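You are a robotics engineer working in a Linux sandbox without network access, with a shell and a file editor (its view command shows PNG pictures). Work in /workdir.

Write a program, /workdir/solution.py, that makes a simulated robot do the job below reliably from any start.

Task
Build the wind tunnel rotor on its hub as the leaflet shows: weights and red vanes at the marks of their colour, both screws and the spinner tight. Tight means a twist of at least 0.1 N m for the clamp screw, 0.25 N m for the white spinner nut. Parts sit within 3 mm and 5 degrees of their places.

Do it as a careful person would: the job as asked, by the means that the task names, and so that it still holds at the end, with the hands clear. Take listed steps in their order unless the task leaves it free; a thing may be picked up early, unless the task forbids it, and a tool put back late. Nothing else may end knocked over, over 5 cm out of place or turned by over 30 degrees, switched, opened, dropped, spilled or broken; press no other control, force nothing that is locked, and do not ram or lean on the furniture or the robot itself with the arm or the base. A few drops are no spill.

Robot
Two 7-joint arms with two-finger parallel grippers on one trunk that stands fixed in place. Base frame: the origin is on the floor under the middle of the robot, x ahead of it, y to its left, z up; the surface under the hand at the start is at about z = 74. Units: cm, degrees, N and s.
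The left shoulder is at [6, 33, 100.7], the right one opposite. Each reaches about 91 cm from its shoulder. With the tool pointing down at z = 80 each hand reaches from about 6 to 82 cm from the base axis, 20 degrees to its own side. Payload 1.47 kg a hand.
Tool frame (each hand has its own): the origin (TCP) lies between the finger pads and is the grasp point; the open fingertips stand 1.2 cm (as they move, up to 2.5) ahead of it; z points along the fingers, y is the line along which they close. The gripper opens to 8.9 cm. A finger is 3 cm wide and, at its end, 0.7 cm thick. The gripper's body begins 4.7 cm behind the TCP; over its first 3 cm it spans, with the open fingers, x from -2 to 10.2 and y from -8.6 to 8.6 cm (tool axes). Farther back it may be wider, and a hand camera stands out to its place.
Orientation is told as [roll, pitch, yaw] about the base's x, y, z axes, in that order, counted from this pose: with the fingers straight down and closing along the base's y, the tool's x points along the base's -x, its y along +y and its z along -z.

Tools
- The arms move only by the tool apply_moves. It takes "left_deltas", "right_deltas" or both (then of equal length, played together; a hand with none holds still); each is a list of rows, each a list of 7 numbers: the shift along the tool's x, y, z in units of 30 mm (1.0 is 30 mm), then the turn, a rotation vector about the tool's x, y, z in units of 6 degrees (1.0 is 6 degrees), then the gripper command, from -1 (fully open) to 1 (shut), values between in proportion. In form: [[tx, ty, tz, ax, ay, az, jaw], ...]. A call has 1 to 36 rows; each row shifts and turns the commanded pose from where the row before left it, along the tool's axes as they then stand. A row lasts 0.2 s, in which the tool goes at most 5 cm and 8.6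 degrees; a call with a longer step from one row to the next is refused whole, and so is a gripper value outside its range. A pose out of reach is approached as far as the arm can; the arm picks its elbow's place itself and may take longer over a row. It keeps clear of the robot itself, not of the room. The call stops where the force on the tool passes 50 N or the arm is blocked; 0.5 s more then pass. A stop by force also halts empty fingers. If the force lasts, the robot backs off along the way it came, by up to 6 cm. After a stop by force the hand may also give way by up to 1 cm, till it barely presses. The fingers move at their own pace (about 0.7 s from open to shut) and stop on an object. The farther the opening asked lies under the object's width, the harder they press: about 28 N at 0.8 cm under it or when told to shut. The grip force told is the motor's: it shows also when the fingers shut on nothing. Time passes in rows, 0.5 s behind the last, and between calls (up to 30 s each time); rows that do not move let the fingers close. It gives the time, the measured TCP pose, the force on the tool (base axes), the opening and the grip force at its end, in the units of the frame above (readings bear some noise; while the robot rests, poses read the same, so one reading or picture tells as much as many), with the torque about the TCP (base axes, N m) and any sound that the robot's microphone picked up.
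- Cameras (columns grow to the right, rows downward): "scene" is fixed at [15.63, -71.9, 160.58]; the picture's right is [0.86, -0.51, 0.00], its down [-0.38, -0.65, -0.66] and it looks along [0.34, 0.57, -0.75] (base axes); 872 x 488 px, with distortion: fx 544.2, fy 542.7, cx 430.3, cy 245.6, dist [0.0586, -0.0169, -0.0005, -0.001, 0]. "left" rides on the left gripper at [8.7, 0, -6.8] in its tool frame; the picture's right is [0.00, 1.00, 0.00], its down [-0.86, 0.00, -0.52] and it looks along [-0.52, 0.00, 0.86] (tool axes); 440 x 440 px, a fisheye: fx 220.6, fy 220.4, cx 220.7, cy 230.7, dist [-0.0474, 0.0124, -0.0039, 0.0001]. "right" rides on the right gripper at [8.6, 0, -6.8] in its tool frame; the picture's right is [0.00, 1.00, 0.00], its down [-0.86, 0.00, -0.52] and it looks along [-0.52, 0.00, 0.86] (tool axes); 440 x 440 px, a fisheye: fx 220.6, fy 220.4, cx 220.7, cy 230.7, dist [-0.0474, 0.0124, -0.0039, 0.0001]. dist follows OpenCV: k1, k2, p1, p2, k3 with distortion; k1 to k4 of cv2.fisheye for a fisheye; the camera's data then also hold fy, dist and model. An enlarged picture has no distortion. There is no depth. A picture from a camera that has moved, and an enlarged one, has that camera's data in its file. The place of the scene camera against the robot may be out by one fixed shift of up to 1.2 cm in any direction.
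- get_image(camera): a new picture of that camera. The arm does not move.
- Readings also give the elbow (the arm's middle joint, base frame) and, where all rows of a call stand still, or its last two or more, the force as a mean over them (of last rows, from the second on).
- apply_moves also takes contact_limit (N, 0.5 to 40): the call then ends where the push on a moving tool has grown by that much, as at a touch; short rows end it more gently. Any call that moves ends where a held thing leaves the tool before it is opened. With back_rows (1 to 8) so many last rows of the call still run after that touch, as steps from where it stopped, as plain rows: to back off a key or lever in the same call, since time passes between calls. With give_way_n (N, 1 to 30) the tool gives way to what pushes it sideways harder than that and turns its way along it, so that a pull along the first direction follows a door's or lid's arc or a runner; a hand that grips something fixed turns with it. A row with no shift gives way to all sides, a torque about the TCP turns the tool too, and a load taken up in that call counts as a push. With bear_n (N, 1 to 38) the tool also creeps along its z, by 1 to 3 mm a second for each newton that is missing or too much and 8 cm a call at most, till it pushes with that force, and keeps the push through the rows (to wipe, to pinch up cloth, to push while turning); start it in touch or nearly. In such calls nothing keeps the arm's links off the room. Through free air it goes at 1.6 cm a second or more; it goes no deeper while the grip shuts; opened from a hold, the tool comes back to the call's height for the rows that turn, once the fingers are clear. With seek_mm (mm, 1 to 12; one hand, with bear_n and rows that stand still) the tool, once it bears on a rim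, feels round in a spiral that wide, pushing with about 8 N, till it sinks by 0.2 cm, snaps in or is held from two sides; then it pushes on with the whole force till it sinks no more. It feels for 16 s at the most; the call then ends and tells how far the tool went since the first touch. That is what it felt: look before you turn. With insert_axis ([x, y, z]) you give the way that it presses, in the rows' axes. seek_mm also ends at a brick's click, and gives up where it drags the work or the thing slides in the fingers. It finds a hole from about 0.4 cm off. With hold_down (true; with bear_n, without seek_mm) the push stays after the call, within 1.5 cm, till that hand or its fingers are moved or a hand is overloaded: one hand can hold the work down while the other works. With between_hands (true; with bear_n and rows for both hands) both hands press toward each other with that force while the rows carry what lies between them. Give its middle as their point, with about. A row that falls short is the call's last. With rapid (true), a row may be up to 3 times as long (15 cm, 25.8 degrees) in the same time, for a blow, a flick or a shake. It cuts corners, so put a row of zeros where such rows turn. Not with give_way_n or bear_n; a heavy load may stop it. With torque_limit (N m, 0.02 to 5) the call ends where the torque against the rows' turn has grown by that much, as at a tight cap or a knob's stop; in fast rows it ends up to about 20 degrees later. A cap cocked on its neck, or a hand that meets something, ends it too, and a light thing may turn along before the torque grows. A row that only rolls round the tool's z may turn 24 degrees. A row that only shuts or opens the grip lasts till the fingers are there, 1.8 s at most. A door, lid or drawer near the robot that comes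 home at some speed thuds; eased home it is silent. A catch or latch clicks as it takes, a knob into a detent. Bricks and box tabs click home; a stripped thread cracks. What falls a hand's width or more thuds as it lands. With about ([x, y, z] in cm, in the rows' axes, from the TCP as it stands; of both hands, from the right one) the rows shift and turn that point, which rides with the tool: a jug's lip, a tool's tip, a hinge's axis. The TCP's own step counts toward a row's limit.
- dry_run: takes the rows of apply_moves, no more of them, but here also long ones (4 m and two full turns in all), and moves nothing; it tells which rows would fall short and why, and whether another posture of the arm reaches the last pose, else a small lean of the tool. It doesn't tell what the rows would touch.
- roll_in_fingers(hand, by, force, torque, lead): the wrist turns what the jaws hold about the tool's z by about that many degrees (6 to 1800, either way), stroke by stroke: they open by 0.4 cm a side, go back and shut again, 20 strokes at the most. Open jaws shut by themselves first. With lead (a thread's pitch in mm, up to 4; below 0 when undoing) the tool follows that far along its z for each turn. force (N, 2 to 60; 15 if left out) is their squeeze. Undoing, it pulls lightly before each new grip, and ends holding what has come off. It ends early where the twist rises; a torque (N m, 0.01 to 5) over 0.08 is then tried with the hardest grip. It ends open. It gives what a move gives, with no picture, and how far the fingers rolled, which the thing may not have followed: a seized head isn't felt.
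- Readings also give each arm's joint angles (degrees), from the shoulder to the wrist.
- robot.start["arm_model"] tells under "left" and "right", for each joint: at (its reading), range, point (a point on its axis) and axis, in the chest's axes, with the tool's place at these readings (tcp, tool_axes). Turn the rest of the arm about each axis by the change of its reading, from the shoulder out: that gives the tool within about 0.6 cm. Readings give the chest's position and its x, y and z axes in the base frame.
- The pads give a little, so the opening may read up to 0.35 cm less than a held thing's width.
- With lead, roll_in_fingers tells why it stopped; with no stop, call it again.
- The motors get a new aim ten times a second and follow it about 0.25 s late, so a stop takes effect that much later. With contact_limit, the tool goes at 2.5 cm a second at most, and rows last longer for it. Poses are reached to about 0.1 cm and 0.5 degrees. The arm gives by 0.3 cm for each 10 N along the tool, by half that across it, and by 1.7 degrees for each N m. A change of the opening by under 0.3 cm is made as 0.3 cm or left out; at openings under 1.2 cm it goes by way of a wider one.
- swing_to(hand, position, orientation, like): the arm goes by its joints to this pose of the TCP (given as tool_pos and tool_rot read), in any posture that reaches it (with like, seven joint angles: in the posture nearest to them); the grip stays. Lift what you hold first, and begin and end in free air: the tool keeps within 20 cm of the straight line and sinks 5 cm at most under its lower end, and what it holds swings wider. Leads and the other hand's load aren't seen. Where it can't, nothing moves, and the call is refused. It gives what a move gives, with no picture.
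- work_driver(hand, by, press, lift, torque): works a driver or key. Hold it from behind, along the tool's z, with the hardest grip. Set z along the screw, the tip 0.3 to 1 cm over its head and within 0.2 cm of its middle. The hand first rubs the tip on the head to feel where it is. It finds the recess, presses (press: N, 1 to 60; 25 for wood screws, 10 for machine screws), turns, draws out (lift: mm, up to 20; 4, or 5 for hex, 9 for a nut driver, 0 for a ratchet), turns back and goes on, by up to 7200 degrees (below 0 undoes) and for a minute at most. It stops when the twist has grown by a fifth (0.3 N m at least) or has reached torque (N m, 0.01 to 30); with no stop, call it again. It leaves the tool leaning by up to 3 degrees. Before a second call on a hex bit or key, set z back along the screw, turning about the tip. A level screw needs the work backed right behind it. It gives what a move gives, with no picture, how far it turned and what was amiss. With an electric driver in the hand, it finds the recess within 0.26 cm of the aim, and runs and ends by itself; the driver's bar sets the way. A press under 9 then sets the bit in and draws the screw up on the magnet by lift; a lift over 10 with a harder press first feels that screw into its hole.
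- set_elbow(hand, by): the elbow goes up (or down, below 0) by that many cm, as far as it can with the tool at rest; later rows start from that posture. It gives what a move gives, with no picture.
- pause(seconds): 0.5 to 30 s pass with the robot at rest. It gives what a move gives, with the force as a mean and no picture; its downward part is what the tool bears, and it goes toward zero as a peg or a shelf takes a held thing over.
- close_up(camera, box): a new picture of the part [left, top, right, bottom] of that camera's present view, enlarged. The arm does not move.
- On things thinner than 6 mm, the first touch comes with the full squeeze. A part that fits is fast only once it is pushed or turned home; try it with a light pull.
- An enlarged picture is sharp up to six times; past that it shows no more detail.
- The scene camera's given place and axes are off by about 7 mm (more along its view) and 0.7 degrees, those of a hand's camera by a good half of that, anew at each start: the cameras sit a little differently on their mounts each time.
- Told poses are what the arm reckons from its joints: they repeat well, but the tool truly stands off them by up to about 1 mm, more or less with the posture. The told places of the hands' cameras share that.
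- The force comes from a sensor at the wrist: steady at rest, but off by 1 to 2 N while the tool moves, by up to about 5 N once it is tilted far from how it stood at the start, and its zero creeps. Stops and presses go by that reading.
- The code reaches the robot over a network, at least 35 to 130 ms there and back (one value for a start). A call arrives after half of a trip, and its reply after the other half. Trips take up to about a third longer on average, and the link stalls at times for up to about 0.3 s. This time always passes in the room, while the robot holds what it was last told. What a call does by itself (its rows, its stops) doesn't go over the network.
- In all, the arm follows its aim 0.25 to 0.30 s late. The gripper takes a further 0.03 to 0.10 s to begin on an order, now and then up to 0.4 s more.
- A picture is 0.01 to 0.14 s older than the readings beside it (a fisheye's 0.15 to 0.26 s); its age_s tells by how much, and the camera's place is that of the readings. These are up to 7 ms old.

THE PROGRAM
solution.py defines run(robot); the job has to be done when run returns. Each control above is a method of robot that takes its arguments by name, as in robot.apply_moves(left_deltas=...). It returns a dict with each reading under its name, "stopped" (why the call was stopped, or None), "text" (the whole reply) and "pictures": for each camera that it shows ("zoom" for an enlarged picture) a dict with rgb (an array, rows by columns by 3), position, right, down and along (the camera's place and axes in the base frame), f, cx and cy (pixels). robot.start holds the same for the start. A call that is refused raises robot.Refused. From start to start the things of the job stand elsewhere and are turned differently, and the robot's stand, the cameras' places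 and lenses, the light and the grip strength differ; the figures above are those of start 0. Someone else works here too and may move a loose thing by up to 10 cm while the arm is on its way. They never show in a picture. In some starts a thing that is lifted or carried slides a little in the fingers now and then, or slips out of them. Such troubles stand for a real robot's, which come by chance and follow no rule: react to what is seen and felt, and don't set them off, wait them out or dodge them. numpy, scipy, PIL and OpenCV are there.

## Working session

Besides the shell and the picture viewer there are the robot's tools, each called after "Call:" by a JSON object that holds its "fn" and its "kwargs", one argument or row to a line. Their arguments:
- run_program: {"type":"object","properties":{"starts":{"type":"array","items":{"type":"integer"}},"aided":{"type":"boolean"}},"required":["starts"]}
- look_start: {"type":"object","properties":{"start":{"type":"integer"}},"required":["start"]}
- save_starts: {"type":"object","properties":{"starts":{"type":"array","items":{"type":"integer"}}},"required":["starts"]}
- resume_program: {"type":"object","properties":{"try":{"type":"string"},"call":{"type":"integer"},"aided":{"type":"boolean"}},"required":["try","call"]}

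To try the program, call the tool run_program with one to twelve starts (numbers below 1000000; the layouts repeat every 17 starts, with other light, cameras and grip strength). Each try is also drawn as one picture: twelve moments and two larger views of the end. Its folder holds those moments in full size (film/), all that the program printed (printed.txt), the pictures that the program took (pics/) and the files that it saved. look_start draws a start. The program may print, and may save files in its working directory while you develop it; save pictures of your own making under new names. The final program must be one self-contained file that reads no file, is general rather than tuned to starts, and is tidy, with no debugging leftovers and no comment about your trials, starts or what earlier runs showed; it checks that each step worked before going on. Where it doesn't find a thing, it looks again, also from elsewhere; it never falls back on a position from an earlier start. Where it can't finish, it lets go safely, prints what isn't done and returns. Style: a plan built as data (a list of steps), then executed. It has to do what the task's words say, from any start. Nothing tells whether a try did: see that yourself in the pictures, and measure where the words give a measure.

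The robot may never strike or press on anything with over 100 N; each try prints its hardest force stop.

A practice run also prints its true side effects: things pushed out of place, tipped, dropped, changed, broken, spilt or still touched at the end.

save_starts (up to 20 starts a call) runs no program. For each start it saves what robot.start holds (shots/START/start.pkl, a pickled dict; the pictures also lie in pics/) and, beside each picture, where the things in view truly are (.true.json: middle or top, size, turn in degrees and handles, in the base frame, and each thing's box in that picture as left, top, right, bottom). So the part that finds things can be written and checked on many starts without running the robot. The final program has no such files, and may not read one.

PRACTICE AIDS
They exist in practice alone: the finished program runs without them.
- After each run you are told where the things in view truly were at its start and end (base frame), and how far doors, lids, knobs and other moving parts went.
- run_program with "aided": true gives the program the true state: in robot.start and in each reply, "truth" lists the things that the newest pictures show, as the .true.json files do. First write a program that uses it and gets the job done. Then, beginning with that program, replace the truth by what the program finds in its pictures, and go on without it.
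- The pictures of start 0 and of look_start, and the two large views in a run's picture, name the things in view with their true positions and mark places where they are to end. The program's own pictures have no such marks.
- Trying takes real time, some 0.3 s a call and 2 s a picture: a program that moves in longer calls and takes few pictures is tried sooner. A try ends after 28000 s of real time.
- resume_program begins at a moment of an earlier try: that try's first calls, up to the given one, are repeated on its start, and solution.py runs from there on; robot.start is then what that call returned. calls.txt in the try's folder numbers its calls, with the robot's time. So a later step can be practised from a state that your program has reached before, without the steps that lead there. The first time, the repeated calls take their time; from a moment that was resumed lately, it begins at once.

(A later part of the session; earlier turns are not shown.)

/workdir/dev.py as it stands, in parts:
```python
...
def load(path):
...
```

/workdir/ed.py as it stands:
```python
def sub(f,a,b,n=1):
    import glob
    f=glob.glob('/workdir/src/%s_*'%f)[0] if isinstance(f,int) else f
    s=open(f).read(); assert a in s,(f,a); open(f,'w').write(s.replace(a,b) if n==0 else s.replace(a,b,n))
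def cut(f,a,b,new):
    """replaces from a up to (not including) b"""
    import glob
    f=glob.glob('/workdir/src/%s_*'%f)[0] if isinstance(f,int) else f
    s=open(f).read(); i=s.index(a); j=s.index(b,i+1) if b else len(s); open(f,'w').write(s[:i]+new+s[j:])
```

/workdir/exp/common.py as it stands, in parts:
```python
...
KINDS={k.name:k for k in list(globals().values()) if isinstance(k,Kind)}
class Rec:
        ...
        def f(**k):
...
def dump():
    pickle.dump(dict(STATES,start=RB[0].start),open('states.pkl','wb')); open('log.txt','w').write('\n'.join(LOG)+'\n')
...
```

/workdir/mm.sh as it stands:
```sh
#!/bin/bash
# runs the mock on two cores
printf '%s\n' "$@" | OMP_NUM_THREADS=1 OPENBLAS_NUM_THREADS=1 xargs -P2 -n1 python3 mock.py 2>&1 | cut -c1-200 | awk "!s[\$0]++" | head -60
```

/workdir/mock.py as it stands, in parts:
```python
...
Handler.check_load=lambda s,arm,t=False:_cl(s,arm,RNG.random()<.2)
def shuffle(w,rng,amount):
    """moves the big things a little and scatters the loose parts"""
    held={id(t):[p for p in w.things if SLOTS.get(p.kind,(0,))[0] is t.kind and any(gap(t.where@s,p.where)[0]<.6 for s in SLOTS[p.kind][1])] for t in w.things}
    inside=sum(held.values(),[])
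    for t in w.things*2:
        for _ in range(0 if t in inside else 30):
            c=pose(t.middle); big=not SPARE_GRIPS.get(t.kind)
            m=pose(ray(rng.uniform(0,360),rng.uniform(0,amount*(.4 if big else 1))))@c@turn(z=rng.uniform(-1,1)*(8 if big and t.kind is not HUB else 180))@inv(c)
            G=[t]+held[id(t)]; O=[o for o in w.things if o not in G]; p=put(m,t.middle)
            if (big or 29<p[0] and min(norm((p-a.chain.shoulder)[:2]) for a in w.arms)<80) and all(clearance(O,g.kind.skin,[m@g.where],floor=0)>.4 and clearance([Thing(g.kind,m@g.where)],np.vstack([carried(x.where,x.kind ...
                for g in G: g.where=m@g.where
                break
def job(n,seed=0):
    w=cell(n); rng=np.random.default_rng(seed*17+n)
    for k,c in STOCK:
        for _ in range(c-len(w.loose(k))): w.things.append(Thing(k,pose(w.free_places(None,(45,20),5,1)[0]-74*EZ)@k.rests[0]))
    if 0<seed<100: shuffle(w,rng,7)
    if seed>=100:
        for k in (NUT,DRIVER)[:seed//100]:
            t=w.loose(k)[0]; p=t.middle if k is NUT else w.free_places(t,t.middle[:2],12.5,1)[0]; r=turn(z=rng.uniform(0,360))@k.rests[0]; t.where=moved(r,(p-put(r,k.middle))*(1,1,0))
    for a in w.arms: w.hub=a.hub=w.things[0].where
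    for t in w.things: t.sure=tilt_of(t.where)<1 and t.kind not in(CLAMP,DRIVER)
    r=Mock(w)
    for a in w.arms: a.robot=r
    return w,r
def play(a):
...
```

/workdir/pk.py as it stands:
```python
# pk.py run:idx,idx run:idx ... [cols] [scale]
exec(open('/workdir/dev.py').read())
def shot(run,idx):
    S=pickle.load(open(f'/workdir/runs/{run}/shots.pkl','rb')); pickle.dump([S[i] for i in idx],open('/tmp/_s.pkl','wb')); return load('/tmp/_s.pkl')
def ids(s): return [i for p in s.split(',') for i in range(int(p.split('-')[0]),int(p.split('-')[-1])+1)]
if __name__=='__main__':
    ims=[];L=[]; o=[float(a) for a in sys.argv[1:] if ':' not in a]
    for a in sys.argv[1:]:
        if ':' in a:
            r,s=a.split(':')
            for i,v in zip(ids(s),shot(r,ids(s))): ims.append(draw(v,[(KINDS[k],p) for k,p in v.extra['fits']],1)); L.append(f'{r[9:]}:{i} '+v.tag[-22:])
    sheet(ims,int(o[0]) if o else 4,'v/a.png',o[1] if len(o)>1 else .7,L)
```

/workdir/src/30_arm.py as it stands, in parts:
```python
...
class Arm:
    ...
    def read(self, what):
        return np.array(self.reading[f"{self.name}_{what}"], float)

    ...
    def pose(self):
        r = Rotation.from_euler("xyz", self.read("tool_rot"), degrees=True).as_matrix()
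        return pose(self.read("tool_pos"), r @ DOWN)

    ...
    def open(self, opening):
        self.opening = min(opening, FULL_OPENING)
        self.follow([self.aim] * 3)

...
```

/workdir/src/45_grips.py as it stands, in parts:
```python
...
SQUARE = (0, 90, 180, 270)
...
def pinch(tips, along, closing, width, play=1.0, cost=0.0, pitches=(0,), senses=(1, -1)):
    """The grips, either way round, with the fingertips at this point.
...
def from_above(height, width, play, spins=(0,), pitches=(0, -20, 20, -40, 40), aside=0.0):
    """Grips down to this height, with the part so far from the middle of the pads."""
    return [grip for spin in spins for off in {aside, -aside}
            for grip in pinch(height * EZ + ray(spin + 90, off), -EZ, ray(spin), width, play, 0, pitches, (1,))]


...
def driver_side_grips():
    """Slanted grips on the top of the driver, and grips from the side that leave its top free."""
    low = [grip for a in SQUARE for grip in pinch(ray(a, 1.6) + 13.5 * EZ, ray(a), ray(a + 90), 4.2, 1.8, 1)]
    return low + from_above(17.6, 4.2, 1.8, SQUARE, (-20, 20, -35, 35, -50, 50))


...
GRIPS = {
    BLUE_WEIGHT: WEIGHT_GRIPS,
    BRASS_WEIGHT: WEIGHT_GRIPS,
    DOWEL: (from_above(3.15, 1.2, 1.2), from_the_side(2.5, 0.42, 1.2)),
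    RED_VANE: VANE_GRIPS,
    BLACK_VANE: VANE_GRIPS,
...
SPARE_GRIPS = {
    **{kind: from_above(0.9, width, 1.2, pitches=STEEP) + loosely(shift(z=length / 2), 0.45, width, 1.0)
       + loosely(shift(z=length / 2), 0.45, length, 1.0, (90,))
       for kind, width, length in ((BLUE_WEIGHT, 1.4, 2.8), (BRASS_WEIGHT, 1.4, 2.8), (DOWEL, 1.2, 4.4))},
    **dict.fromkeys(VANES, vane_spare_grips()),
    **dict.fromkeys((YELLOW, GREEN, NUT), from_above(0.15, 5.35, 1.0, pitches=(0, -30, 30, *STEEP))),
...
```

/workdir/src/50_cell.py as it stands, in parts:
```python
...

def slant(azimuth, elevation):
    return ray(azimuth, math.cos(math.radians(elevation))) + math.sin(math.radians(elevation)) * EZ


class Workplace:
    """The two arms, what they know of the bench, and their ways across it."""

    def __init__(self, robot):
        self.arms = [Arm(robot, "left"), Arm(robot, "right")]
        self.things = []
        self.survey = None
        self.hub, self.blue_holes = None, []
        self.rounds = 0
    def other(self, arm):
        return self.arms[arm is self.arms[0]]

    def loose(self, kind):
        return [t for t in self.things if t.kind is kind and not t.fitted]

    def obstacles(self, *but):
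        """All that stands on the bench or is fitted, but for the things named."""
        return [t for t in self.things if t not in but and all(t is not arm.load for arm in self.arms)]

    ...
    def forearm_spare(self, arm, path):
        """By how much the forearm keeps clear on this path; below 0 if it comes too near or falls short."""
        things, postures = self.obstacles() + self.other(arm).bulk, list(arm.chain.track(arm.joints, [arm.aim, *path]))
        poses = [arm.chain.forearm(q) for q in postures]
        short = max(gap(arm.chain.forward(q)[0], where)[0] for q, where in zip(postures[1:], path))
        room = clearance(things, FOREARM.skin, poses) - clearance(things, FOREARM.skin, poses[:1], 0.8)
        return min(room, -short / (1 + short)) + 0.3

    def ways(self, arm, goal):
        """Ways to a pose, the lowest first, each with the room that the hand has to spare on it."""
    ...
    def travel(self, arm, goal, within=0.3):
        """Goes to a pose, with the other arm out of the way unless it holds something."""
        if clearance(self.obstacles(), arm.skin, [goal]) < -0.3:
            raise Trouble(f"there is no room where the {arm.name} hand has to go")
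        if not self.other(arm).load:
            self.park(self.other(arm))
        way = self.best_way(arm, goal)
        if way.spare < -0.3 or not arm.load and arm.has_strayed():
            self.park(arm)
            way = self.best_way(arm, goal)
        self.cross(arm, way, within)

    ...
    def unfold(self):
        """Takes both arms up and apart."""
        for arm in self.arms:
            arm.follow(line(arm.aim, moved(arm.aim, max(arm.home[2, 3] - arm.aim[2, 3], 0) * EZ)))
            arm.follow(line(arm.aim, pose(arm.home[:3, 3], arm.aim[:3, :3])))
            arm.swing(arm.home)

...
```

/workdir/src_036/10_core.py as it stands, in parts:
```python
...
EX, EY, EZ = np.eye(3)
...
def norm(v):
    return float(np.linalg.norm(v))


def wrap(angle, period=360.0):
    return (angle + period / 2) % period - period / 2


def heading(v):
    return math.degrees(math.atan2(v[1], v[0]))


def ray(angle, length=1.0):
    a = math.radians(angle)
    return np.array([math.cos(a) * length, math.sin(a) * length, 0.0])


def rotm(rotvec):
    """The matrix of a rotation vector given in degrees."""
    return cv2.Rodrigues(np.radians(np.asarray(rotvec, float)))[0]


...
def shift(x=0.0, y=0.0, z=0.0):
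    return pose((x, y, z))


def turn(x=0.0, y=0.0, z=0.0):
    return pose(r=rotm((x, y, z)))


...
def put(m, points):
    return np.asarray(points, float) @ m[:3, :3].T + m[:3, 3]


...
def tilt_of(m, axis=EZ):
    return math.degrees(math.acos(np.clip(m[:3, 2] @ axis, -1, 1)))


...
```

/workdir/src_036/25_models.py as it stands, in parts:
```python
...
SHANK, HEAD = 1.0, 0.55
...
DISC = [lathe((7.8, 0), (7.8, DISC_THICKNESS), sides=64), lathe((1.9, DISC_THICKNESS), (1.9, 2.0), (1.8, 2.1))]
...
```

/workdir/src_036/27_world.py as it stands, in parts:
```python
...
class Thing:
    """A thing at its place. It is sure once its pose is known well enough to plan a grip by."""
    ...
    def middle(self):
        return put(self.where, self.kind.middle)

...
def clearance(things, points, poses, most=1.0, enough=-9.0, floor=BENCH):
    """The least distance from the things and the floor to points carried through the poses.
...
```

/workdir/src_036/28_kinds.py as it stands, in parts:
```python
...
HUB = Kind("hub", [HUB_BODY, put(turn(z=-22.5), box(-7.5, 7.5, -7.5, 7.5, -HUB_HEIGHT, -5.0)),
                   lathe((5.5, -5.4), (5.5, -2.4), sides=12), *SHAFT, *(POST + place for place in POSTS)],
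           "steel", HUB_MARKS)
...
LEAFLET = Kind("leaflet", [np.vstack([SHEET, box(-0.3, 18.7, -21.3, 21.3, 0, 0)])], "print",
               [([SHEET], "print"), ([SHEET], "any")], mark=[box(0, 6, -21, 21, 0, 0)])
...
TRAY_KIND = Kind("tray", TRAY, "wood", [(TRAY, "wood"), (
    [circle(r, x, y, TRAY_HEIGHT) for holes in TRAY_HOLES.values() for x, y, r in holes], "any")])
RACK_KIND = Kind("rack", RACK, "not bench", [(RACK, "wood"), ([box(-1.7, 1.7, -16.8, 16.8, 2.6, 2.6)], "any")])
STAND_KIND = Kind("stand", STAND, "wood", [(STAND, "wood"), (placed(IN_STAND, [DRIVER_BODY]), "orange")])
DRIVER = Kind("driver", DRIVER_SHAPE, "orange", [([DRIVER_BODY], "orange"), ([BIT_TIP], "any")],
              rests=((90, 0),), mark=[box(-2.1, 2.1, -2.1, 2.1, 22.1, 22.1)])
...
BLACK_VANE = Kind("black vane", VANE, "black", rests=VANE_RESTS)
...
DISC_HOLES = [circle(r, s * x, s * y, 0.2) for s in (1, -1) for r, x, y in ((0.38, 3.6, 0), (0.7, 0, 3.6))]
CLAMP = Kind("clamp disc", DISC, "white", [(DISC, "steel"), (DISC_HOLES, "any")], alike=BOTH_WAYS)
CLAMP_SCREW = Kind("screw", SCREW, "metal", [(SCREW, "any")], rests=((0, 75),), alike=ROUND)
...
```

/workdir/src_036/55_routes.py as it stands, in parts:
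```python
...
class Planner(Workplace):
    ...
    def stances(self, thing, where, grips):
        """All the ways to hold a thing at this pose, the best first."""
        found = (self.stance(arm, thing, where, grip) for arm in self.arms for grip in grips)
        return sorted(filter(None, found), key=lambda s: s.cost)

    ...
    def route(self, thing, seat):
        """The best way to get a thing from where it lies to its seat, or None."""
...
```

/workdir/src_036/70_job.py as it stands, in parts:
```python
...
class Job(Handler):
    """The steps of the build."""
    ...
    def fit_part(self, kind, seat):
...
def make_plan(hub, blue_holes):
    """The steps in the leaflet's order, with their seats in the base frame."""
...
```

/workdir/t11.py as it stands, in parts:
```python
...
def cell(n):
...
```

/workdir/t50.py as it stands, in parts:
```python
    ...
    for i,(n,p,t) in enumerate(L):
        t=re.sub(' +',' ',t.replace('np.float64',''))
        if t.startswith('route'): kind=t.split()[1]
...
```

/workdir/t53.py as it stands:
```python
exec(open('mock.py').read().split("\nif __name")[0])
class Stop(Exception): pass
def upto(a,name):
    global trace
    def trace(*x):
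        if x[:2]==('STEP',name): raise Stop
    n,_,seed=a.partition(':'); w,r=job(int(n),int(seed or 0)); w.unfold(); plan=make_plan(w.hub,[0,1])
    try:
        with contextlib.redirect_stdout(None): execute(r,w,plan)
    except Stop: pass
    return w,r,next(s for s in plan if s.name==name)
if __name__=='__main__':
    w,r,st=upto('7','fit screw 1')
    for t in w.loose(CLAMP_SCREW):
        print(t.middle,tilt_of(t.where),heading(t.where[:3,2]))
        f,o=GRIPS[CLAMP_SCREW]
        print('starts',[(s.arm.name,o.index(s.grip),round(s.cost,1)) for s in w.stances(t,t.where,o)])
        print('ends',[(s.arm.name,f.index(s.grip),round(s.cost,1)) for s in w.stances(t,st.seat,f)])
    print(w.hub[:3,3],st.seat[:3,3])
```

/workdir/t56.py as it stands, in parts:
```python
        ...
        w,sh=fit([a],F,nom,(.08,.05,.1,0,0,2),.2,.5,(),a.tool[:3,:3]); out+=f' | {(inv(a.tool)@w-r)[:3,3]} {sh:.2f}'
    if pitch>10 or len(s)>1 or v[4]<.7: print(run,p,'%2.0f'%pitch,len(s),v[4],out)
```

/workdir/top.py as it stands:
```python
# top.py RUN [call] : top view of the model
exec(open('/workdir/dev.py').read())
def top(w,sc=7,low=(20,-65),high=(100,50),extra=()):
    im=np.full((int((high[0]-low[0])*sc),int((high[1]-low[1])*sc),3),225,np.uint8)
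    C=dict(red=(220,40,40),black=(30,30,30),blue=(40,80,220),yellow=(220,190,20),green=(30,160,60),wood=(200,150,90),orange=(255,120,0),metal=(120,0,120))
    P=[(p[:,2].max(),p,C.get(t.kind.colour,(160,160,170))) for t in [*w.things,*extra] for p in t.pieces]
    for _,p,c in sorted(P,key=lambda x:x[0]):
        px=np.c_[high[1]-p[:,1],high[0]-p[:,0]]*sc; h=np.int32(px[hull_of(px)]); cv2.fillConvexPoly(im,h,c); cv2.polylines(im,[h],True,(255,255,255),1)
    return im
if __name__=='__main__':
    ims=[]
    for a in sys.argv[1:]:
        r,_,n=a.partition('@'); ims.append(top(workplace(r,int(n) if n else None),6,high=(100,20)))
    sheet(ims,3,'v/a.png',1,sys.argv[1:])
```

```bash
cd /workdir; export OMP_NUM_THREADS=1; sed -i 's/if pitch>10 or len(s)>1 or v\[4\]<.7: print/print/' t56.py; timeout 560 python3 t56.py | cut -c1-130
```

```text
024_start11 123  0 1 0.87  | [-0.05  0.04  0.  ] 0.88 | [-0.08  0.03 -0.05] 0.94
024_start13 113  0 1 0.84  | [ 0.04 -0.01  0.02] 0.82 | [-0.02 -0.01 -0.01] 0.92
024_start14 141  0 1 0.76  | [ 0.01 -0.02 -0.08] 0.76 | [-0.01 -0.04 -0.12] 0.82
024_start15 112  0 1 0.8  | [-0.03  0.11  0.04] 0.85 | [-0.06  0.09 -0.03] 0.94
024_start16 114  0 1 0.85  | [-0.04  0.07  0.05] 0.82 | [0.01 0.06 0.01] 0.84
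024_start3 111  0 1 0.83  | [ 0.07 -0.05 -0.02] 0.82 | [ 0.04 -0.05 -0.09] 0.89
024_start6 168 20 1 0.85  | [0.   0.01 0.03] 0.87 | [ 0.   -0.03 -0.01] 0.80
024_start7 135  0 1 0.72  | [0.03 0.06 0.  ] 0.70 | [ 0.01  0.07 -0.02] 0.81
024_start8 119 40 1 0.69  | [ 0.02 -0.04 -0.06] 0.69 | [ 0.03 -0.01 -0.12] 0.70
025_start17 117  0 1 0.84  | [-0.01  0.05  0.03] 0.79 | [-0.05  0.06 -0.03] 0.86
025_start18 174  0 1 0.85  | [-0.01 -0.01  0.04] 0.88 | [-0.05 -0.02 -0.01] 0.94
025_start19 108  0 1 0.86  | [-0.   -0.01 -0.14] 0.86 | [-0.04 -0.02 -0.19] 0.89
025_start22 156 20 3 0.71  | [ 0.12 -0.02  0.3 ] 0.74 | [ 0.13 -0.    0.22] 0.81
025_start23 122  0 1 0.86  | [ 0.04 -0.02 -0.14] 0.87 | [-0.01 -0.04 -0.18] 0.93
025_start24 146  0 1 0.59  | [-0.   -0.02  0.06] 0.58 | [ 0.   -0.03  0.02] 0.69
025_start25 119 40 1 0.72  | [ 0.   -0.04 -0.02] 0.76 | [-0.   -0.01 -0.06] 0.77
025_start26 106  0 1 0.81  | [-0.01  0.07 -0.09] 0.80 | [-0.07  0.06 -0.12] 0.84
025_start27 110  0 1 0.82  | [ 0.09 -0.02  0.11] 0.81 | [ 0.03 -0.02  0.06] 0.91
025_start29 114  0 1 0.76  | [-0.02  0.05  0.14] 0.74 | [0.05 0.07 0.12] 0.84
025_start30 115  0 1 0.72  | [0.03 0.04 0.08] 0.75 | [0.   0.05 0.04] 0.68
026_start32 110  0 1 0.9  | [ 0.03  0.04 -0.13] 0.89 | [-0.01  0.02 -0.18] 0.95
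026_start33 151  0 1 0.81  | [-0.01  0.07  0.04] 0.87 | [-0.04  0.06 -0.02] 0.91
026_start34 121  0 1 0.79  | [0.04 0.03 0.01] 0.82 | [-0.01  0.04 -0.04] 0.85
026_start35 120  0 1 0.89  | [-0.01 -0.05 -0.06] 0.89 | [-0.06 -0.06 -0.1 ] 0.95
026_start36 112  0 1 0.87  | [ 0.    0.02 -0.02] 0.86 | [-0.04  0.01 -0.06] 0.94
026_start37 131  0 1 0.76  | [0.01 0.1  0.05] 0.79 | [-0.03  0.08 -0.04] 0.80
026_start38 122  0 1 0.79  | [-0.    0.    0.04] 0.78 | [-0.03 -0.02 -0.05] 0.81
026_start39 121 20 1 0.75  | [-0.1  -0.03  0.07] 0.75 | [ 0.07  0.04 -0.09] 0.82
026_start40 111  0 1 0.87  | [-0.01 -0.06 -0.03] 0.84 | [-0.06 -0.07 -0.08] 0.93
026_start41 130  0 3 0.82  | [ 0.05 -0.    0.46] 0.83 | [0.08 0.1  0.34] 0.43
026_start42 119 40 1 0.71  | [-0.03  0.01 -0.02] 0.71 | [-0.02  0.01 -0.08] 0.67
026_start43 106  0 1 0.85  | [0.   0.01 0.02] 0.82 | [-0.03  0.01 -0.04] 0.92
032_start44 110  0 1 0.76  | [0.08 0.02 0.12] 0.71 | [0.03 0.03 0.08] 0.88
032_start45 105  0 1 0.88  | [-0.01 -0.    0.02] 0.88 | [-0.03 -0.01 -0.03] 0.95
032_start46 114  0 1 0.83  | [ 0.01 -0.02 -0.02] 0.76 | [-0.03  0.   -0.08] 0.90
032_start47 219  0 1 0.85  | [0.03 0.01 0.03] 0.83 | [-0.02  0.01 -0.01] 0.92
032_start48 121  1 1 0.79  | [0.01 0.03 0.01] 0.82 | [-0.02  0.02 -0.03] 0.93
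032_start49 113  0 1 0.81  | [0.03 0.03 0.  ] 0.82 | [-0.01  0.01 -0.05] 0.91
032_start50 135  0 1 0.82  | [ 0.02 -0.05 -0.06] 0.85 | [-0.01 -0.06 -0.12] 0.95
032_start51 136  0 1 0.77  | [-0.01  0.03  0.01] 0.83 | [-0.05  0.02 -0.03] 0.87
032_start52 124  0 1 0.89  | [ 0.05 -0.   -0.12] 0.89 | [ 0.02 -0.01 -0.18] 0.93
032_start53 112  0 1 0.82  | [0.03 0.02 0.06] 0.81 | [-0.01  0.    0.  ] 0.91
032_start54 142  0 1 0.83  | [-0.05  0.03  0.01] 0.84 | [-0.07  0.04 -0.06] 0.90
032_start55 135  0 1 0.84  | [0.04 0.06 0.01] 0.84 | [-0.    0.06 -0.03] 0.88
036_start3 67  0 1 0.86  | [ 0.01 -0.01  0.01] 0.84 | [-0.02 -0.   -0.08] 0.87
036_start41 61  0 1 0.82  | [ 0.05 -0.02  0.02] 0.85 | [ 0.02 -0.02 -0.05] 0.90
036_start50 61  0 1 0.72  | [0.04 0.01 0.07] 0.76 | [-0.    0.01  0.02] 0.76
036_start56 61 20 1 0.89  | [-0.01 -0.   -0.  ] 0.87 | [-0.08 -0.02 -0.08] 0.74
036_start59 57 40 3 0.26  | [-0.03 -0.03 -0.19] 0.23 | [-0.1   0.01 -0.06] 0.23
036_start67 59  0 1 0.76  | [-0.   -0.01  0.03] 0.81 | [ 0.04 -0.05  0.  ] 0.86
```

```bash
cd /workdir; export OMP_NUM_THREADS=1; python3 - <<'E'
from ed import *
sub(28,'[(DISC, "steel"), (DISC_HOLES, "any")]','[(DISC, "any"), (DISC_HOLES, "any")]')
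E
grep -n '"steel"' src/*; cat > t63.py <<'E'
exec(open('t53.py').read().split("\nif __name")[0])
def fast(a,name):
    n,_,seed=a.partition(':'); w,r=job(int(n),int(seed or 0)); w.unfold(); plan=make_plan(w.hub,[0,1])
    for s in plan:
        if s.name==name: return w,r,plan
        if s.action is Job.fit_part:
            t=w.loose(s.kind)[0]; t.where=s.seat.copy(); t.fitted=True
if __name__=='__main__':
  for a in sys.argv[1:]:
    w,r,plan=fast(a,'tighten screw 1'); t=w.loose(DRIVER)[0]; f,o=GRIPS[DRIVER]
    print(a,'hub',w.hub[:3,3],'driver',t.where[:3,3],round(heading(t.where[:3,0])),'leaflet',w.loose(LEAFLET)[0].where[:2,3],round(heading(w.loose(LEAFLET)[0].where[:3,0])))
    print(' starts',[(s.arm.name,(f+o).index(s.grip),round(s.cost,1)) for s in w.stances(t,t.where,f+o)])
    for s in plan[17:19]:
        head=s.seat@shift(z=SHANK+HEAD); print(' ends',head[:3,3],[(e.arm.name,f.index(e.grip),round(e.cost,1)) for e in w.stances(t,head,f)])
        R=w.route(t,head); print(' route',R and len(R))
E
timeout 500 python3 t63.py 2:12 2:13 2 | sed 's/np.float64//g'
```

```text
src/20_fit.py:109:    "steel": lambda r, b, light: ramp(b - r / 2, 0.025, 0.14) * ramp(b - r, 0.5, 0.35),
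src/28_kinds.py:22:           "steel", HUB_MARKS)
2:12 hub [58.349  5.58  80.596] driver [ 68.4   -35.036  74.5  ] 0 leaflet [86.981 18.188] 14
 starts [('right', 0, 0.4), ('right', 2, 0.4), ('right', 3, 0.7), ('right', 12, 2.9), ('right', 13, 2.9), ('right', 24, 2.9), ('right', 25, 2.9), ('right', 31, 3.2), ('right', 14, 4.7), ('right', 15, 4.7), ('right', 26, 4.7), ('right', 27, 4.7), ('right', 33, 5.1), ('right', 16, 6.6), ('right', 17, 6.6), ('right', 28, 6.6), ('right', 29, 6.6), ('right', 35, 7.0)]
 ends [58.448  9.178 83.366] [('left', 0, 0.2), ('left', 1, 0.2), ('left', 2, 0.2), ('left', 3, 0.2)]
 route None
 ends [58.25   1.981 83.366] [('left', 2, 0.2), ('left', 3, 0.2), ('left', 0, 0.2), ('left', 1, 0.2), ('right', 0, 0.2), ('right', 1, 0.2), ('right', 2, 0.2), ('right', 3, 0.2)]
 route 1
2:13 hub [58.387  4.896 80.596] driver [ 67.031 -30.275  74.5  ] 7 leaflet [84.304 18.277] 21
 starts [('right', 0, 0.3), ('right', 2, 0.4), ('right', 3, 0.7), ('right', 12, 2.8), ('right', 13, 2.8), ('right', 24, 2.9), ('right', 25, 2.9), ('right', 31, 3.2), ('right', 14, 4.7), ('right', 15, 4.7), ('right', 26, 4.8), ('right', 27, 4.8), ('right', 33, 5.1), ('right', 16, 6.6), ('right', 17, 6.6), ('right', 28, 6.6), ('right', 29, 6.6), ('right', 35, 7.0)]
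 ends [55.126  3.371 83.366] [('right', 1, 0.2), ('right', 2, 0.2), ('right', 3, 0.2), ('right', 0, 0.2), ('left', 0, 0.2), ('left', 1, 0.2), ('left', 2, 0.2), ('left', 3, 0.2)]
 route 1
 ends [61.648  6.421 83.366] [('left', 2, 0.2), ('left', 0, 0.2), ('left', 1, 0.2), ('left', 3, 0.2)]
 route None
2 hub [56.839  6.635 80.596] driver [ 66.145 -32.908  74.5  ] 2 leaflet [82.719 20.374] 11
 starts [('right', 0, 0.4), ('right', 2, 0.4), ('right', 3, 0.7), ('right', 12, 2.9), ('right', 13, 2.9), ('right', 24, 2.9), ('right', 25, 2.9), ('right', 31, 3.2), ('right', 7, 3.6), ('right', 6, 3.6), ('right', 14, 4.7), ('right', 15, 4.7), ('right', 26, 4.7), ('right', 27, 4.7), ('right', 33, 5.1), ('right', 11, (6.0)), ('right', 16, 6.6), ('right', 17, 6.6), ('right', 28, 6.6), ('right', 29, 6.6), ('right', 35, 7.0)]
 ends [56.299 10.194 83.366] [('left', 0, (0.2)), ('left', 1, (0.2)), ('left', 3, (0.2)), ('left', 2, (0.2))]
 route 2
 ends [57.379  3.076 83.366] [('right', 3, 0.2), ('right', 0, 0.2), ('right', 1, 0.2), ('right', 2, 0.2), ('left', 2, 0.2), ('left', 3, 0.2), ('left', 0, 0.2), ('left', 1, 0.2)]
 route 1
```

```bash
cd /workdir; export OMP_NUM_THREADS=1; grep -H "route driver" runs/0{25,26,32}_*/log.txt | grep "), (" | cut -c6-170; python3 - <<'E'
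from ed import *
cut(45,'    low = [grip for a in SQUARE','    return low + from_above(17.6','''    low = [grip for a, (beyond, height, dip) in itertools.product(SQUARE, ((1.6, 13.5, 0), (1.0, 12.8, 30)))
           for grip in pinch(ray(a, beyond) + height * EZ, slant(a, -dip), ray(a + 90), 4.2, 1.8, 1 + dip / 30)]
''')
cut(50,'def slant(','class Workplace','')
sub(10,'''def rotm(''','''def slant(azimuth, elevation):
    return ray(azimuth, math.cos(math.radians(elevation))) + math.sin(math.radians(elevation)) * EZ


def rotm(''')
E
sed -i "s/for s in w.stances(t,t.where,f+o)\]/for s in w.stances(t,t.where,f+o[:16])]/" t63.py; timeout 500 python3 t63.py 2:12 2:13 2 | sed 's/np.float64//g'
```

```text
025_start18/log.txt:[789 1634s r1714 p185] route driver [ 83.46 -51.74  85.55] [('right', 4.2, 4.5), ('left', 4.2, 0), ('right', 4.2, 0.2)]
025_start18/log.txt:[840 1786s r1924 p195] route driver [ 57.28 -18.99  97.56] [('right', 4.2, 0), ('left', 4.2, 0), ('right', 4.2, 4.5)]
025_start19/log.txt:[776 1674s r1824 p172] route driver [ 66.09 -32.85  85.55] [('right', 4.2, np.float64(6.3)), ('left', 4.2, 0.2)]
025_start19/log.txt:[816 1819s r2012 p180] route driver [57.36  2.95 97.56] [('left', 4.2, 0), ('right', 4.2, np.float64(6.3))]
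026_start35/log.txt:[608 1296s r1344 p131] route driver [ 83.49 -51.91  85.55] [('right', 4.2, 4.5), ('left', 4.2, 0), ('right', 4.2, 0.2)]
026_start35/log.txt:[652 1445s r1522 p141] route driver [ 57.3  -19.06  97.55] [('right', 4.2, 0), ('left', 4.2, 0), ('right', 4.2, 4.5)]
026_start36/log.txt:[605 1334s r1358 p130] route driver [ 66.09 -32.96  85.55] [('right', 4.2, np.float64(6.5)), ('left', 4.2, 0.2)]
026_start36/log.txt:[639 1471s r1527 p138] route driver [57.23  3.3  97.57] [('left', 4.2, 0), ('right', 4.2, np.float64(6.5))]
032_start52/log.txt:[615 1377s r1610 p135] route driver [ 83.52 -51.82  85.55] [('right', 4.2, 4.5), ('left', 4.2, 0), ('right', 4.2, 0.2)]
032_start52/log.txt:[659 1528s r1837 p145] route driver [ 57.3  -18.91  97.65] [('right', 4.2, 0), ('left', 4.2, 0), ('right', 4.2, 4.5)]
032_start53/log.txt:[632 1351s r1594 p128] route driver [ 66.14 -32.92  85.55] [('right', 4.2, np.float64(6.4)), ('left', 4.2, 0.2)]
032_start53/log.txt:[679 1505s r1827 p138] route driver [57.28  2.87 97.63] [('left', 4.2, 0), ('right', 4.2, np.float64(6.4))]
2:12 hub [58.349  5.58  80.596] driver [ 68.4   -35.036  74.5  ] 0 leaflet [86.981 18.188] 14
 starts [('right', 0, 0.4), ('right', 2, 0.4), ('right', 3, 0.7), ('right', 11, 3.9), ('right', 18, 3.9), ('right', 10, 3.9), ('right', 19, 3.9), ('right', 7, 4.2)]
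 ends [58.448  9.178 83.366] [('left', 0, 0.2), ('left', 1, 0.2), ('left', 2, 0.2), ('left', 3, 0.2)]
 route 2
 ends [58.25   1.981 83.366] [('left', 2, 0.2), ('left', 3, 0.2), ('left', 0, 0.2), ('left', 1, 0.2), ('right', 0, 0.2), ('right', 1, 0.2), ('right', 2, 0.2), ('right', 3, 0.2)]
 route 1
2:13 hub [58.387  4.896 80.596] driver [ 67.031 -30.275  74.5  ] 7 leaflet [84.304 18.277] 21
 starts [('right', 0, 0.3), ('right', 2, 0.4), ('right', 3, 0.7), ('right', 11, 3.8), ('right', 18, 3.8), ('right', 10, 3.9), ('right', 19, 3.9), ('right', 7, 4.2)]
 ends [55.126  3.371 83.366] [('right', 1, 0.2), ('right', 2, 0.2), ('right', 3, 0.2), ('right', 0, 0.2), ('left', 0, 0.2), ('left', 1, 0.2), ('left', 2, 0.2), ('left', 3, 0.2)]
 route 1
 ends [61.648  6.421 83.366] [('left', 2, 0.2), ('left', 0, 0.2), ('left', 1, 0.2), ('left', 3, 0.2)]
 route 2
2 hub [56.839  6.635 80.596] driver [ 66.145 -32.908  74.5  ] 2 leaflet [82.719 20.374] 11
 starts [('right', 0, 0.4), ('right', 2, 0.4), ('right', 3, 0.7), ('right', 9, 3.6), ('right', 8, 3.6), ('right', 11, 3.9), ('right', 18, 3.9), ('right', 10, 3.9), ('right', 19, 3.9), ('right', 7, 4.2), ('right', 17, (6.0))]
 ends [56.299 10.194 83.366] [('left', 0, (0.2)), ('left', 1, (0.2)), ('left', 3, (0.2)), ('left', 2, (0.2))]
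 route 2
 ends [57.379  3.076 83.366] [('right', 3, 0.2), ('right', 0, 0.2), ('right', 1, 0.2), ('right', 2, 0.2), ('left', 2, 0.2), ('left', 3, 0.2), ('left', 0, 0.2), ('left', 1, 0.2)]
 route 1
```

```bash
cd /workdir; export OMP_NUM_THREADS=1; cat > t64.py <<'E'
exec(open('t63.py').read().split("\nif __name")[0])
np.set_printoptions(precision=0)
for n in range(17):
    w=cell(n); f=lambda k:(lambda t:f'{t.middle[:2]}{heading(t.where[:3,0]):4.0f}')(next(t for t in w.things if t.kind is k))
    print(n,*(k.name+f(k) for k in (HUB,STAND_KIND,LEAFLET,RACK_KIND,TRAY_KIND)),w.arms[0].chain.shoulder)
E
python3 t64.py; cat > t65.py <<'E'
# driver coverage on shuffled layouts
exec(open('t63.py').read().split("\nif __name")[0])
for seed in map(int,sys.argv[1:]):
  out=[]
  for n in range(17):
    w,r,plan=fast(f'{n}:{seed}','tighten screw 1'); t=w.loose(DRIVER)[0]
    R=[w.route(t,s.seat@shift(z=SHANK+HEAD)) for s in plan[17:19]]; out.append(f'{n}:'+''.join(str(len(x)) if x else 'X' for x in R))
  print(seed,*out,flush=True)
E
timeout 550 python3 t65.py 21 22 23 24 & timeout 550 python3 t65.py 25 26 27 28; wait
```

```text
0 hub[54. -6.]  37 stand[ 70. -49.]  21 leaflet[86.  4.]  11 rack[ 60. -32.] -76 tray[37. 16.] -51 [  6.  33. 101.]
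1 hub[ 56. -16.]  36 stand[ 85. -52.]  25 leaflet[93. -3.]  19 rack[ 60. -41.] -77 tray[37. 14.] -76 [  6.  33. 101.]
2 hub[57.  7.]  31 stand[ 66. -33.]   2 leaflet[92. 22.]  11 rack[ 64. -19.] -81 tray[40. 34.] -82 [  6.  33. 101.]
3 hub[ 51. -16.]  31 stand[ 67. -56.]  21 leaflet[ 83. -12.]   6 rack[ 54. -39.] -81 tray[35. 13.] -80 [  6.  33. 101.]
4 hub[ 50. -10.]  20 stand[ 50. -55.]  26 leaflet[ 88. -15.]  -7 rack[ 47. -38.] -99 tray[42. 17.]  74 [  6.  33. 101.]
5 hub[ 61. -13.]  23 stand[ 69. -54.]   0 leaflet[ 97. -13.]  -7 rack[ 61. -39.] -89 tray[54. 18.] -60 [  6.  33. 101.]
6 hub[ 60. -11.]  21 stand[ 60. -53.]  15 leaflet[ 98. -18.]  -7 rack[ 58. -38.] -90 tray[56. 22.]-108 [  6.  33. 101.]
7 hub[49. -6.]  31 stand[ 64. -50.]  77 leaflet[88. -5.]   4 rack[ 61. -32.] -86 tray[43. 25.] -73 [  6.  33. 101.]
8 hub[ 53. -27.]   9 stand[ 48. -73.]  80 leaflet[ 86. -35.] -26 rack[ 46. -55.]-107 tray[57.  0.] -77 [  6.  33. 101.]
9 hub[ 49. -11.]  29 stand[ 56. -54.]  10 leaflet[ 87. -12.]  16 rack[ 52. -40.] -80 tray[45. 13.] -76 [  6.  33. 101.]
10 hub[ 50. -12.]  18 stand[ 47. -52.]  33 leaflet[86. -6.]  -8 rack[ 48. -38.] -95 tray[40. 14.] -96 [  6.  33. 101.]
11 hub[47. -6.]  17 stand[ 44. -50.]  58 leaflet[85. -8.]  -8 rack[ 42. -32.] -98 tray[37. 25.] -96 [  6.  33. 101.]
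12 hub[ 52. -28.]  10 stand[ 47. -76.]  88 leaflet[ 86. -38.] -10 rack[ 45. -55.] -93 tray[49.  3.] -97 [  6.  33. 101.]
13 hub[56. -9.]  33 stand[ 70. -47.]  45 leaflet[92.  5.]   1 rack[ 61. -34.] -79 tray[41. 18.] 101 [  6.  33. 101.]
14 hub[ 49. -19.]   8 stand[ 49. -62.] 160 leaflet[ 86. -24.] -20 rack[ 40. -45.]-107 tray[44. 13.]-105 [  6.  33. 101.]
15 hub[57. -8.]  30 stand[ 62. -54.]-156 leaflet[92.  1.]  13 rack[ 59. -37.] -80 tray[43. 17.] -74 [  6.  33. 101.]
16 hub[51. -2.]  26 stand[ 71. -42.] 153 leaflet[89. -2.]  -1 rack[ 52. -29.] -84 tray[38. 25.] -90 [  6.  33. 101.]
21 0:11 1:33 2:21 3:11 4:11 5:11 6:11 7:11 8:11 9:11 10:11 11:11 12:11 13:11 14:11 15:11 16:22
25 0:11 1:32 2:12 3:11 4:11 5:11 6:11 7:11 8:11 9:11 10:11 11:11 12:11 13:33 14:11 15:11 16:11
22 0:11 1:33 2:11 3:11 4:11 5:33 6:11 7:11 8:11 9:11 10:11 11:11 12:11 13:32 14:11 15:11 16:11
26 0:11 1:33 2:12 3:11 4:11 5:11 6:11 7:11 8:11 9:11 10:11 11:11 12:11 13:32 14:11 15:11 16:11
23 0:11 1:33 2:21 3:11 4:11 5:11 6:11 7:11 8:11 9:11 10:11 11:11 12:11 13:11 14:11 15:11 16:11
27 0:11 1:33 2:21 3:11 4:11 5:11 6:11 7:11 8:11 9:11 10:11 11:11 12:11 13:11 14:11 15:11 16:11
28 0:11 1:33 2:21 3:11 4:11 5:11 6:11 7:11 8:11 9:11 10:11 11:11 12:11 13:11 14:11 15:11 16:11
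24 0:22 1:23 2:12 3:11 4:11 5:11 6:11 7:11 8:11 9:11 10:11 11:11 12:11 13:11 14:11 15:11 16:22
```

```bash
cd /workdir; export OMP_NUM_THREADS=1; python3 - <<'E'
from ed import *
sub('mock.py','''    if seed>=100:
''','''    if seed>=1000:
        h=w.things[0].where; yaw=wrap(heading(h[:3,0])-22.5,180)
        while True:
            th=rng.uniform(-15,15); m=pose(ray(th+rng.uniform(-29,-1),rng.uniform(47,62)))@turn(z=th-yaw)@pose(-h[:3,3]*(1,1,0))
            if all(26<(p:=put(m,t.middle))[0] and min(norm((p-a.chain.shoulder)[:2]) for a in w.arms)<81 for t in w.things if t.kind in GRIPS): break
        for t in w.things: t.where=m@t.where
        S=w.survey; A=np.c_[m[:2,:2],(m[:2,:2]@S.low+m[:2,3]-S.low)/S.CELL]
        S.bare,S.bench=(cv2.warpAffine(x,A,x.shape[::-1],flags=cv2.INTER_NEAREST) for x in (S.bare,S.bench))
        if seed%2: shuffle(w,rng,7,0)
    elif seed>=100:
''')
sub('mock.py','def shuffle(w,rng,amount):','def shuffle(w,rng,amount,hub=1):')
sub('mock.py','(8 if big and t.kind is not HUB else 180)','(8 if big and not(hub and t.kind is HUB) else 180)')
E
timeout 570 ./mm.sh 9:11 13:11 13:13 2:12 2:13 1 2
```

```text
13:11 FAIL fit black vane 6 68s calls 454 rows 3908 swings 10 aside 0 forearm 5.0 high [ 6. 16.] 
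    black vane 6: there is no way to bring the black vane to its place x10
9:11 FAIL fit black vane 6 68s calls 456 rows 4661 swings 8 aside 0 forearm 5.0 high [ 6. 11.] 
13:13 FAIL fit black vane 6 38s calls 261 rows 2943 swings 10 aside 1 forearm 1.2 high [ 6. 12.] 
    brass weight 1: no clear way -0.06 x1 
    black vane 6: no clear way -2.07 x1 
    black vane 6: there is no clear way for the left arm x5 
    black vane 6: no clear way -2.03 x1 
    black vane 6: no clear way -2.26 x1
2:12 ok 57s calls 403 rows 4616 swings 11 aside 2 forearm 4.0 high [ 6. 12.]
2:13 ok 73s calls 433 rows 5069 swings 17 aside 3 forearm 1.5 high [ 6. 12.]
1 ok 70s calls 439 rows 5144 swings 17 aside 2 forearm 2.8 high [ 6. 11.] 
    clamp disc 1: there is no room where the right hand has to go x1
2 ok 59s calls 389 rows 4475 swings 15 aside 1 forearm 5.0 high [ 7. 12.]
```

```bash
cd /workdir; export OMP_NUM_THREADS=1; python3 - <<'E'
from ed import *
sub(50,'''        if clearance(self.obstacles(), arm.skin, [goal]) < -0.3:''','''        if not arm.load and clearance(self.obstacles(), arm.skin, [goal]) < 0.5:
            arm.open(arm.opening)       # in a tight spot the fingers must not be on their way still
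        if clearance(self.obstacles(), arm.skin, [goal]) < -0.3:''')
E
cat > t66.py <<'E'
exec(open('t53.py').read().split("\nif __name")[0])
a=sys.argv[1]
w,r,st=upto(a,sys.argv[2]); 
for x in w.arms: x.robot=None
S=[(t.kind.name,t.where,t.fitted) for t in w.things]; pickle.dump((S,[(x.aim,x.reading) for x in w.arms],st.seat),open('/tmp/m_%s.pkl'%a,'wb'))
E
(timeout 300 python3 t66.py 9:11 'fit black vane 6';timeout 200 python3 t66.py 13:13 'fit black vane 6') & timeout 300 python3 t66.py 13:11 'fit black vane 6'; wait; python3 - <<'E'
import cv2,numpy as np
cv2.imwrite('/workdir/v/a.png',np.hstack([cv2.imread('/workdir/v/m_%s.png'%a) for a in ('9_11','13_11','13_13')]))
E
```

```text
(no output)
```

View /workdir/v/a.png

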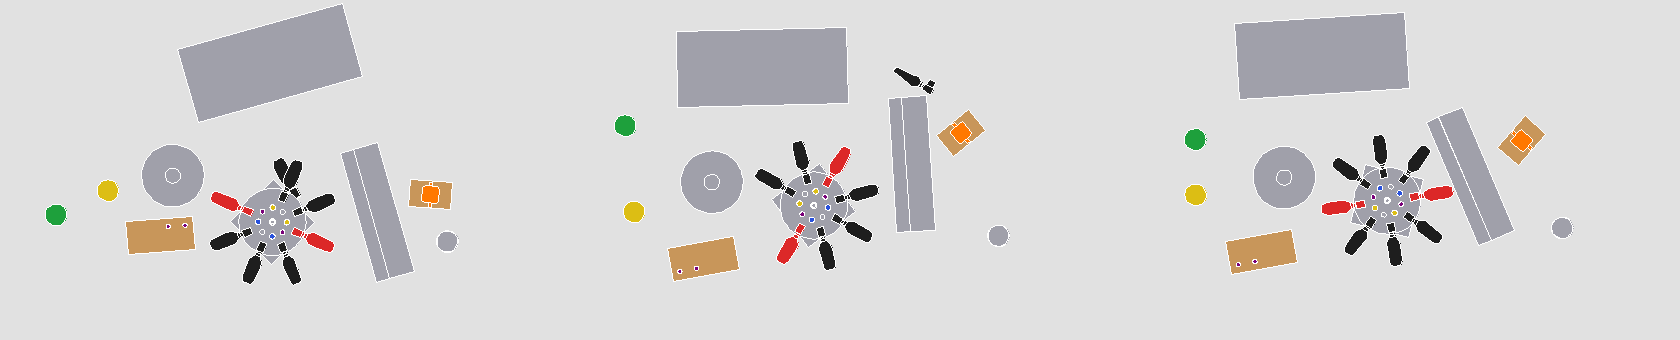

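```bash
cd /workdir; export OMP_NUM_THREADS=1; cat > t67.py <<'E'
exec(open('t53.py').read().split("\nif __name")[0])
def back(a):
    n,_,seed=a.partition(':'); w,r=job(int(n),int(seed or 0)); S,A,seat=pickle.load(open('/tmp/m_%s.pkl'%a,'rb'))
    w.things=[Thing(KINDS[k],p,1,True) for k,p,f in S]
    for t,s in zip(w.things,S): t.fitted=s[2]
    for x,(aim,rd) in zip(w.arms,A):
        x.aim=aim; r.cmd[x.name]=aim; r.R.update({k:v for k,v in rd.items() if k.startswith(x.name)})
    for x in w.arms: x.reading=r.R; x.opening=x.width
    return w,r,seat
def d(s): G=sum(GRIPS[BLACK_VANE],[])+SPARE_GRIPS[BLACK_VANE]; return (s.arm.name[0],G.index(s.grip),float(round(s.cost,1)),round(tilt_of(s.where@s.grip.tool,-EZ)))
if __name__=='__main__':
  for a in sys.argv[1:]:
    w,r,seat=back(a); t=w.loose(BLACK_VANE)[0]; print(a,t.where[:3,3],t.where[:3,0],t.where[:3,2],'seat',seat[:3,3])
    print([d(s) for s in w.stances(t,t.where,sum(GRIPS[t.kind],SPARE_GRIPS[t.kind]))])
    R=w.route(t,seat); print(R and [(d(s),d(e)) for s,e in R])
    if R:
        trace=print
        try: w.fit_part(BLACK_VANE,seat)
        except Trouble: import traceback; print(traceback.format_exc()[-1200:])
        for x in w.arms: print(x.aim[:3,3],x.aim[:3,2],x.joints)
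E
timeout 500 python3 t67.py 13:11 13:13 9:11 2>&1 | grep -v '\^\^\|~~'
```

```text
13:11 [ 83.214 -37.306  74.965] [0.525 0.849 0.054] [-0.831  0.498  0.25 ] seat [51.878 -1.87  80.613]
[]
None
13:13 [42.008 32.928 74.965] [-0.706  0.706  0.054] [-0.675 -0.694  0.25 ] seat [ 50.759 -17.276  80.613]
[('l', 14, 0.8, 3), ('l', 15, 1.1, 3), ('l', 16, 1.3, 3), ('l', 27, 1.4, 15), ('l', 18, 1.6, 16), ('l', 17, 1.6, 3), ('l', 22, 1.7, 15), ('r', 19, 1.9, 16), ('l', 19, 2.0, 16), ('l', 289, 2.0, 14), ('l', 198, 2.1, 3), ('l', 205, 2.1, 3), ('l', 233, 2.2, 22), ('l', 45, 2.3, 41), ('l', 282, 2.4, 14), ('l', 219, 2.4, 3), ('l', 212, 2.4, 3), ('l', 51, 2.6, 36), ('l', 226, 2.6, 22), ('l', 42, 2.7, 41), ('l', 57, 2.8, 32), ('l', 48, 2.9, 36), ('l', 268, 3.1, 10), ('l', 20, 3.1, 31), ('l', 54, 3.1, 32), ('l', 32, 3.3, 3), ('l', 37, 3.3, 3), ('r', 21, 3.4, 31), ('l', 275, 3.4, 10), ('l', 21, 3.5, 31), ('r', 20, 3.5, 31), ('l', 28, 3.5, 22), ('l', 24, 3.9, 22), ('l', 29, 4.0, 27), ('l', 23, 4.0, 27), ('l', 46, 4.9, 45), ('l', 239, 5.0, 30), ('l', 47, 5.0, 49), ('r', 274, 5.0, 30), ('l', 211, 5.1, 22), ('l', 295, 5.2, 25), ('r', 280, 5.2, 30), ('l', 52, 5.2, 41), ('l', 238, 5.2, 35), ('l', 204, 5.2, 28), ('l', 218, 5.2, 28), ('l', 274, 5.3, 30), ('l', 44, 5.3, 45), ('l', 53, 5.3, 45), ('l', 231, 5.3, 30), ('l', 294, 5.3, 31), ('l', 288, 5.3, 31), ('l', 43, 5.4, 49), ('l', 30, 5.4, 35), ('l', 203, 5.4, 22), ('l', 232, 5.4, 35), ('l', 225, 5.4, 22), ('l', 58, 5.4, 37), ('l', 287, 5.5, 25), ('l', 50, 5.5, 41), ('l', 59, 5.5, 42), ('l', 49, 5.6, 45), ('l', 38, 5.6, 17), ('l', 26, 5.7, 35), ('l', 217, 5.7, 22), ('l', 56, 5.8, 37), ('l', 33, 5.8, 23), ('l', 25, 5.8, 40), ('l', 224, 5.8, 28), ('l', 210, 5.8, 28), ('l', 55, 5.9, 42), ('l', 34, 6.0, 17), ('l', 31, 6.0, 40), ('l', 39, 6.3, 23),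 ('r', 35, 7.4, 38), ('l', 40, 7.5, 32), ('r', 41, 7.6, 38), ('l', 35, 7.6, 38), ('l', 36, 8.0, 32), ('r', 277, 8.3, 54), ('r', 221, 8.3, 53), ('l', 228, 8.4, 50), ('l', 235, 8.5, 56), ('l', 291, 8.7, 54), ('l', 284, 8.9, 48), ('l', 200, 9.5, 47), ('l', 214, 9.7, 47), ('l', 230, 10.5, 63), ('l', 286, 11.0, 62), ('l', 293, 11.4, 68), ('l', 237, 11.9, 69)]
[(('l', 15, 1.1, 3), ('l', 15, 0.0, 42)), (('r', 0, 0.0, 42), ('r', 0, 2.2, 0))]
route black vane [39.    36.    75.186] [('left', 1.8, 1.1), ('right', 1.8, np.float64(2.2))]
sight black vane [0. 0.] 0.0 0.9
reach 2.8834744300767495e-14 [ 0.  0. -0.]
sight black vane [0. 0.] 0.0 0.9
handover [ 0.  0. -0.] [ 0. -0. -0.] 0.9
reach -2.066824407338927e-14 [-0.  0.  0.]
load [0. 0. 0.] 0.0 0.9
insert black vane 0.0 [0. 0. 0.] [0. 0.]
height black vane 0.0
[ 33.  45. 114.] [ 0.  0. -1.] [-23.97  -33.009   0.    118.285  -0.005  94.73   -3.971]
[ 50.759 -17.276  91.967] [ 0.  0. -1.] [-16.729   4.725  36.827 120.559  -3.417  55.709  58.884]
9:11 [ 56.619 -18.906  75.97 ] [ 0.861  0.448 -0.242] [0.114 0.294 0.949] seat [ 55.822 -10.632  80.494]
[]
None
```

```bash
cd /workdir; export OMP_NUM_THREADS=1; cat > t68.py <<'E'
exec(open('mock.py').read().split("\nif __name")[0])
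import traceback
_c=Workplace.cross
def cross(s,arm,way,within):
    if way.spare<-1:
        print([f.name for f in traceback.extract_stack()][3:]); print(arm.name,arm.aim[:3,3],arm.aim[:3,2],arm.joints,'to',way.path[-1][:3,3]); o=s.other(arm); print(o.aim[:3,3],o.joints)
        for sp,p in s.ways(arm,way.path[-1]): print(round(sp,2),round(s.forearm_spare(arm,p),2),max(x[2,3] for x in p))
        sys.exit()
    _c(s,arm,way,within)
Workplace.cross=cross
play(sys.argv[1])
E
timeout 500 python3 t68.py 13:13 & timeout 570 python3 mock.py 0:1000 3:1001 4:1002 5:1003 6:1004 7:1005 | cut -c1-170; wait
```

```text
0:1000 ok 56s calls 393 rows 4433 swings 17 aside 2 forearm 4.3 high [ 6. 12.]
3:1001 ok 48s calls 387 rows 4296 swings 12 aside 2 forearm 5.0 high [ 6. 12.]
4:1002 ok 58s calls 397 rows 4530 swings 19 aside 2 forearm 5.0 high [ 6. 15.] 
    dowel pin 1: HIT short [27.099 35.29  87.184] x1
5:1003 ok 45s calls 362 rows 4070 swings 13 aside 1 forearm 3.8 high [ 6. 13.]
6:1004 ok 51s calls 384 rows 4364 swings 15 aside 0 forearm 4.6 high [ 7. 14.]
7:1005 ok 53s calls 416 rows 4616 swings 18 aside 3 forearm 5.0 high [ 6. 13.]
```

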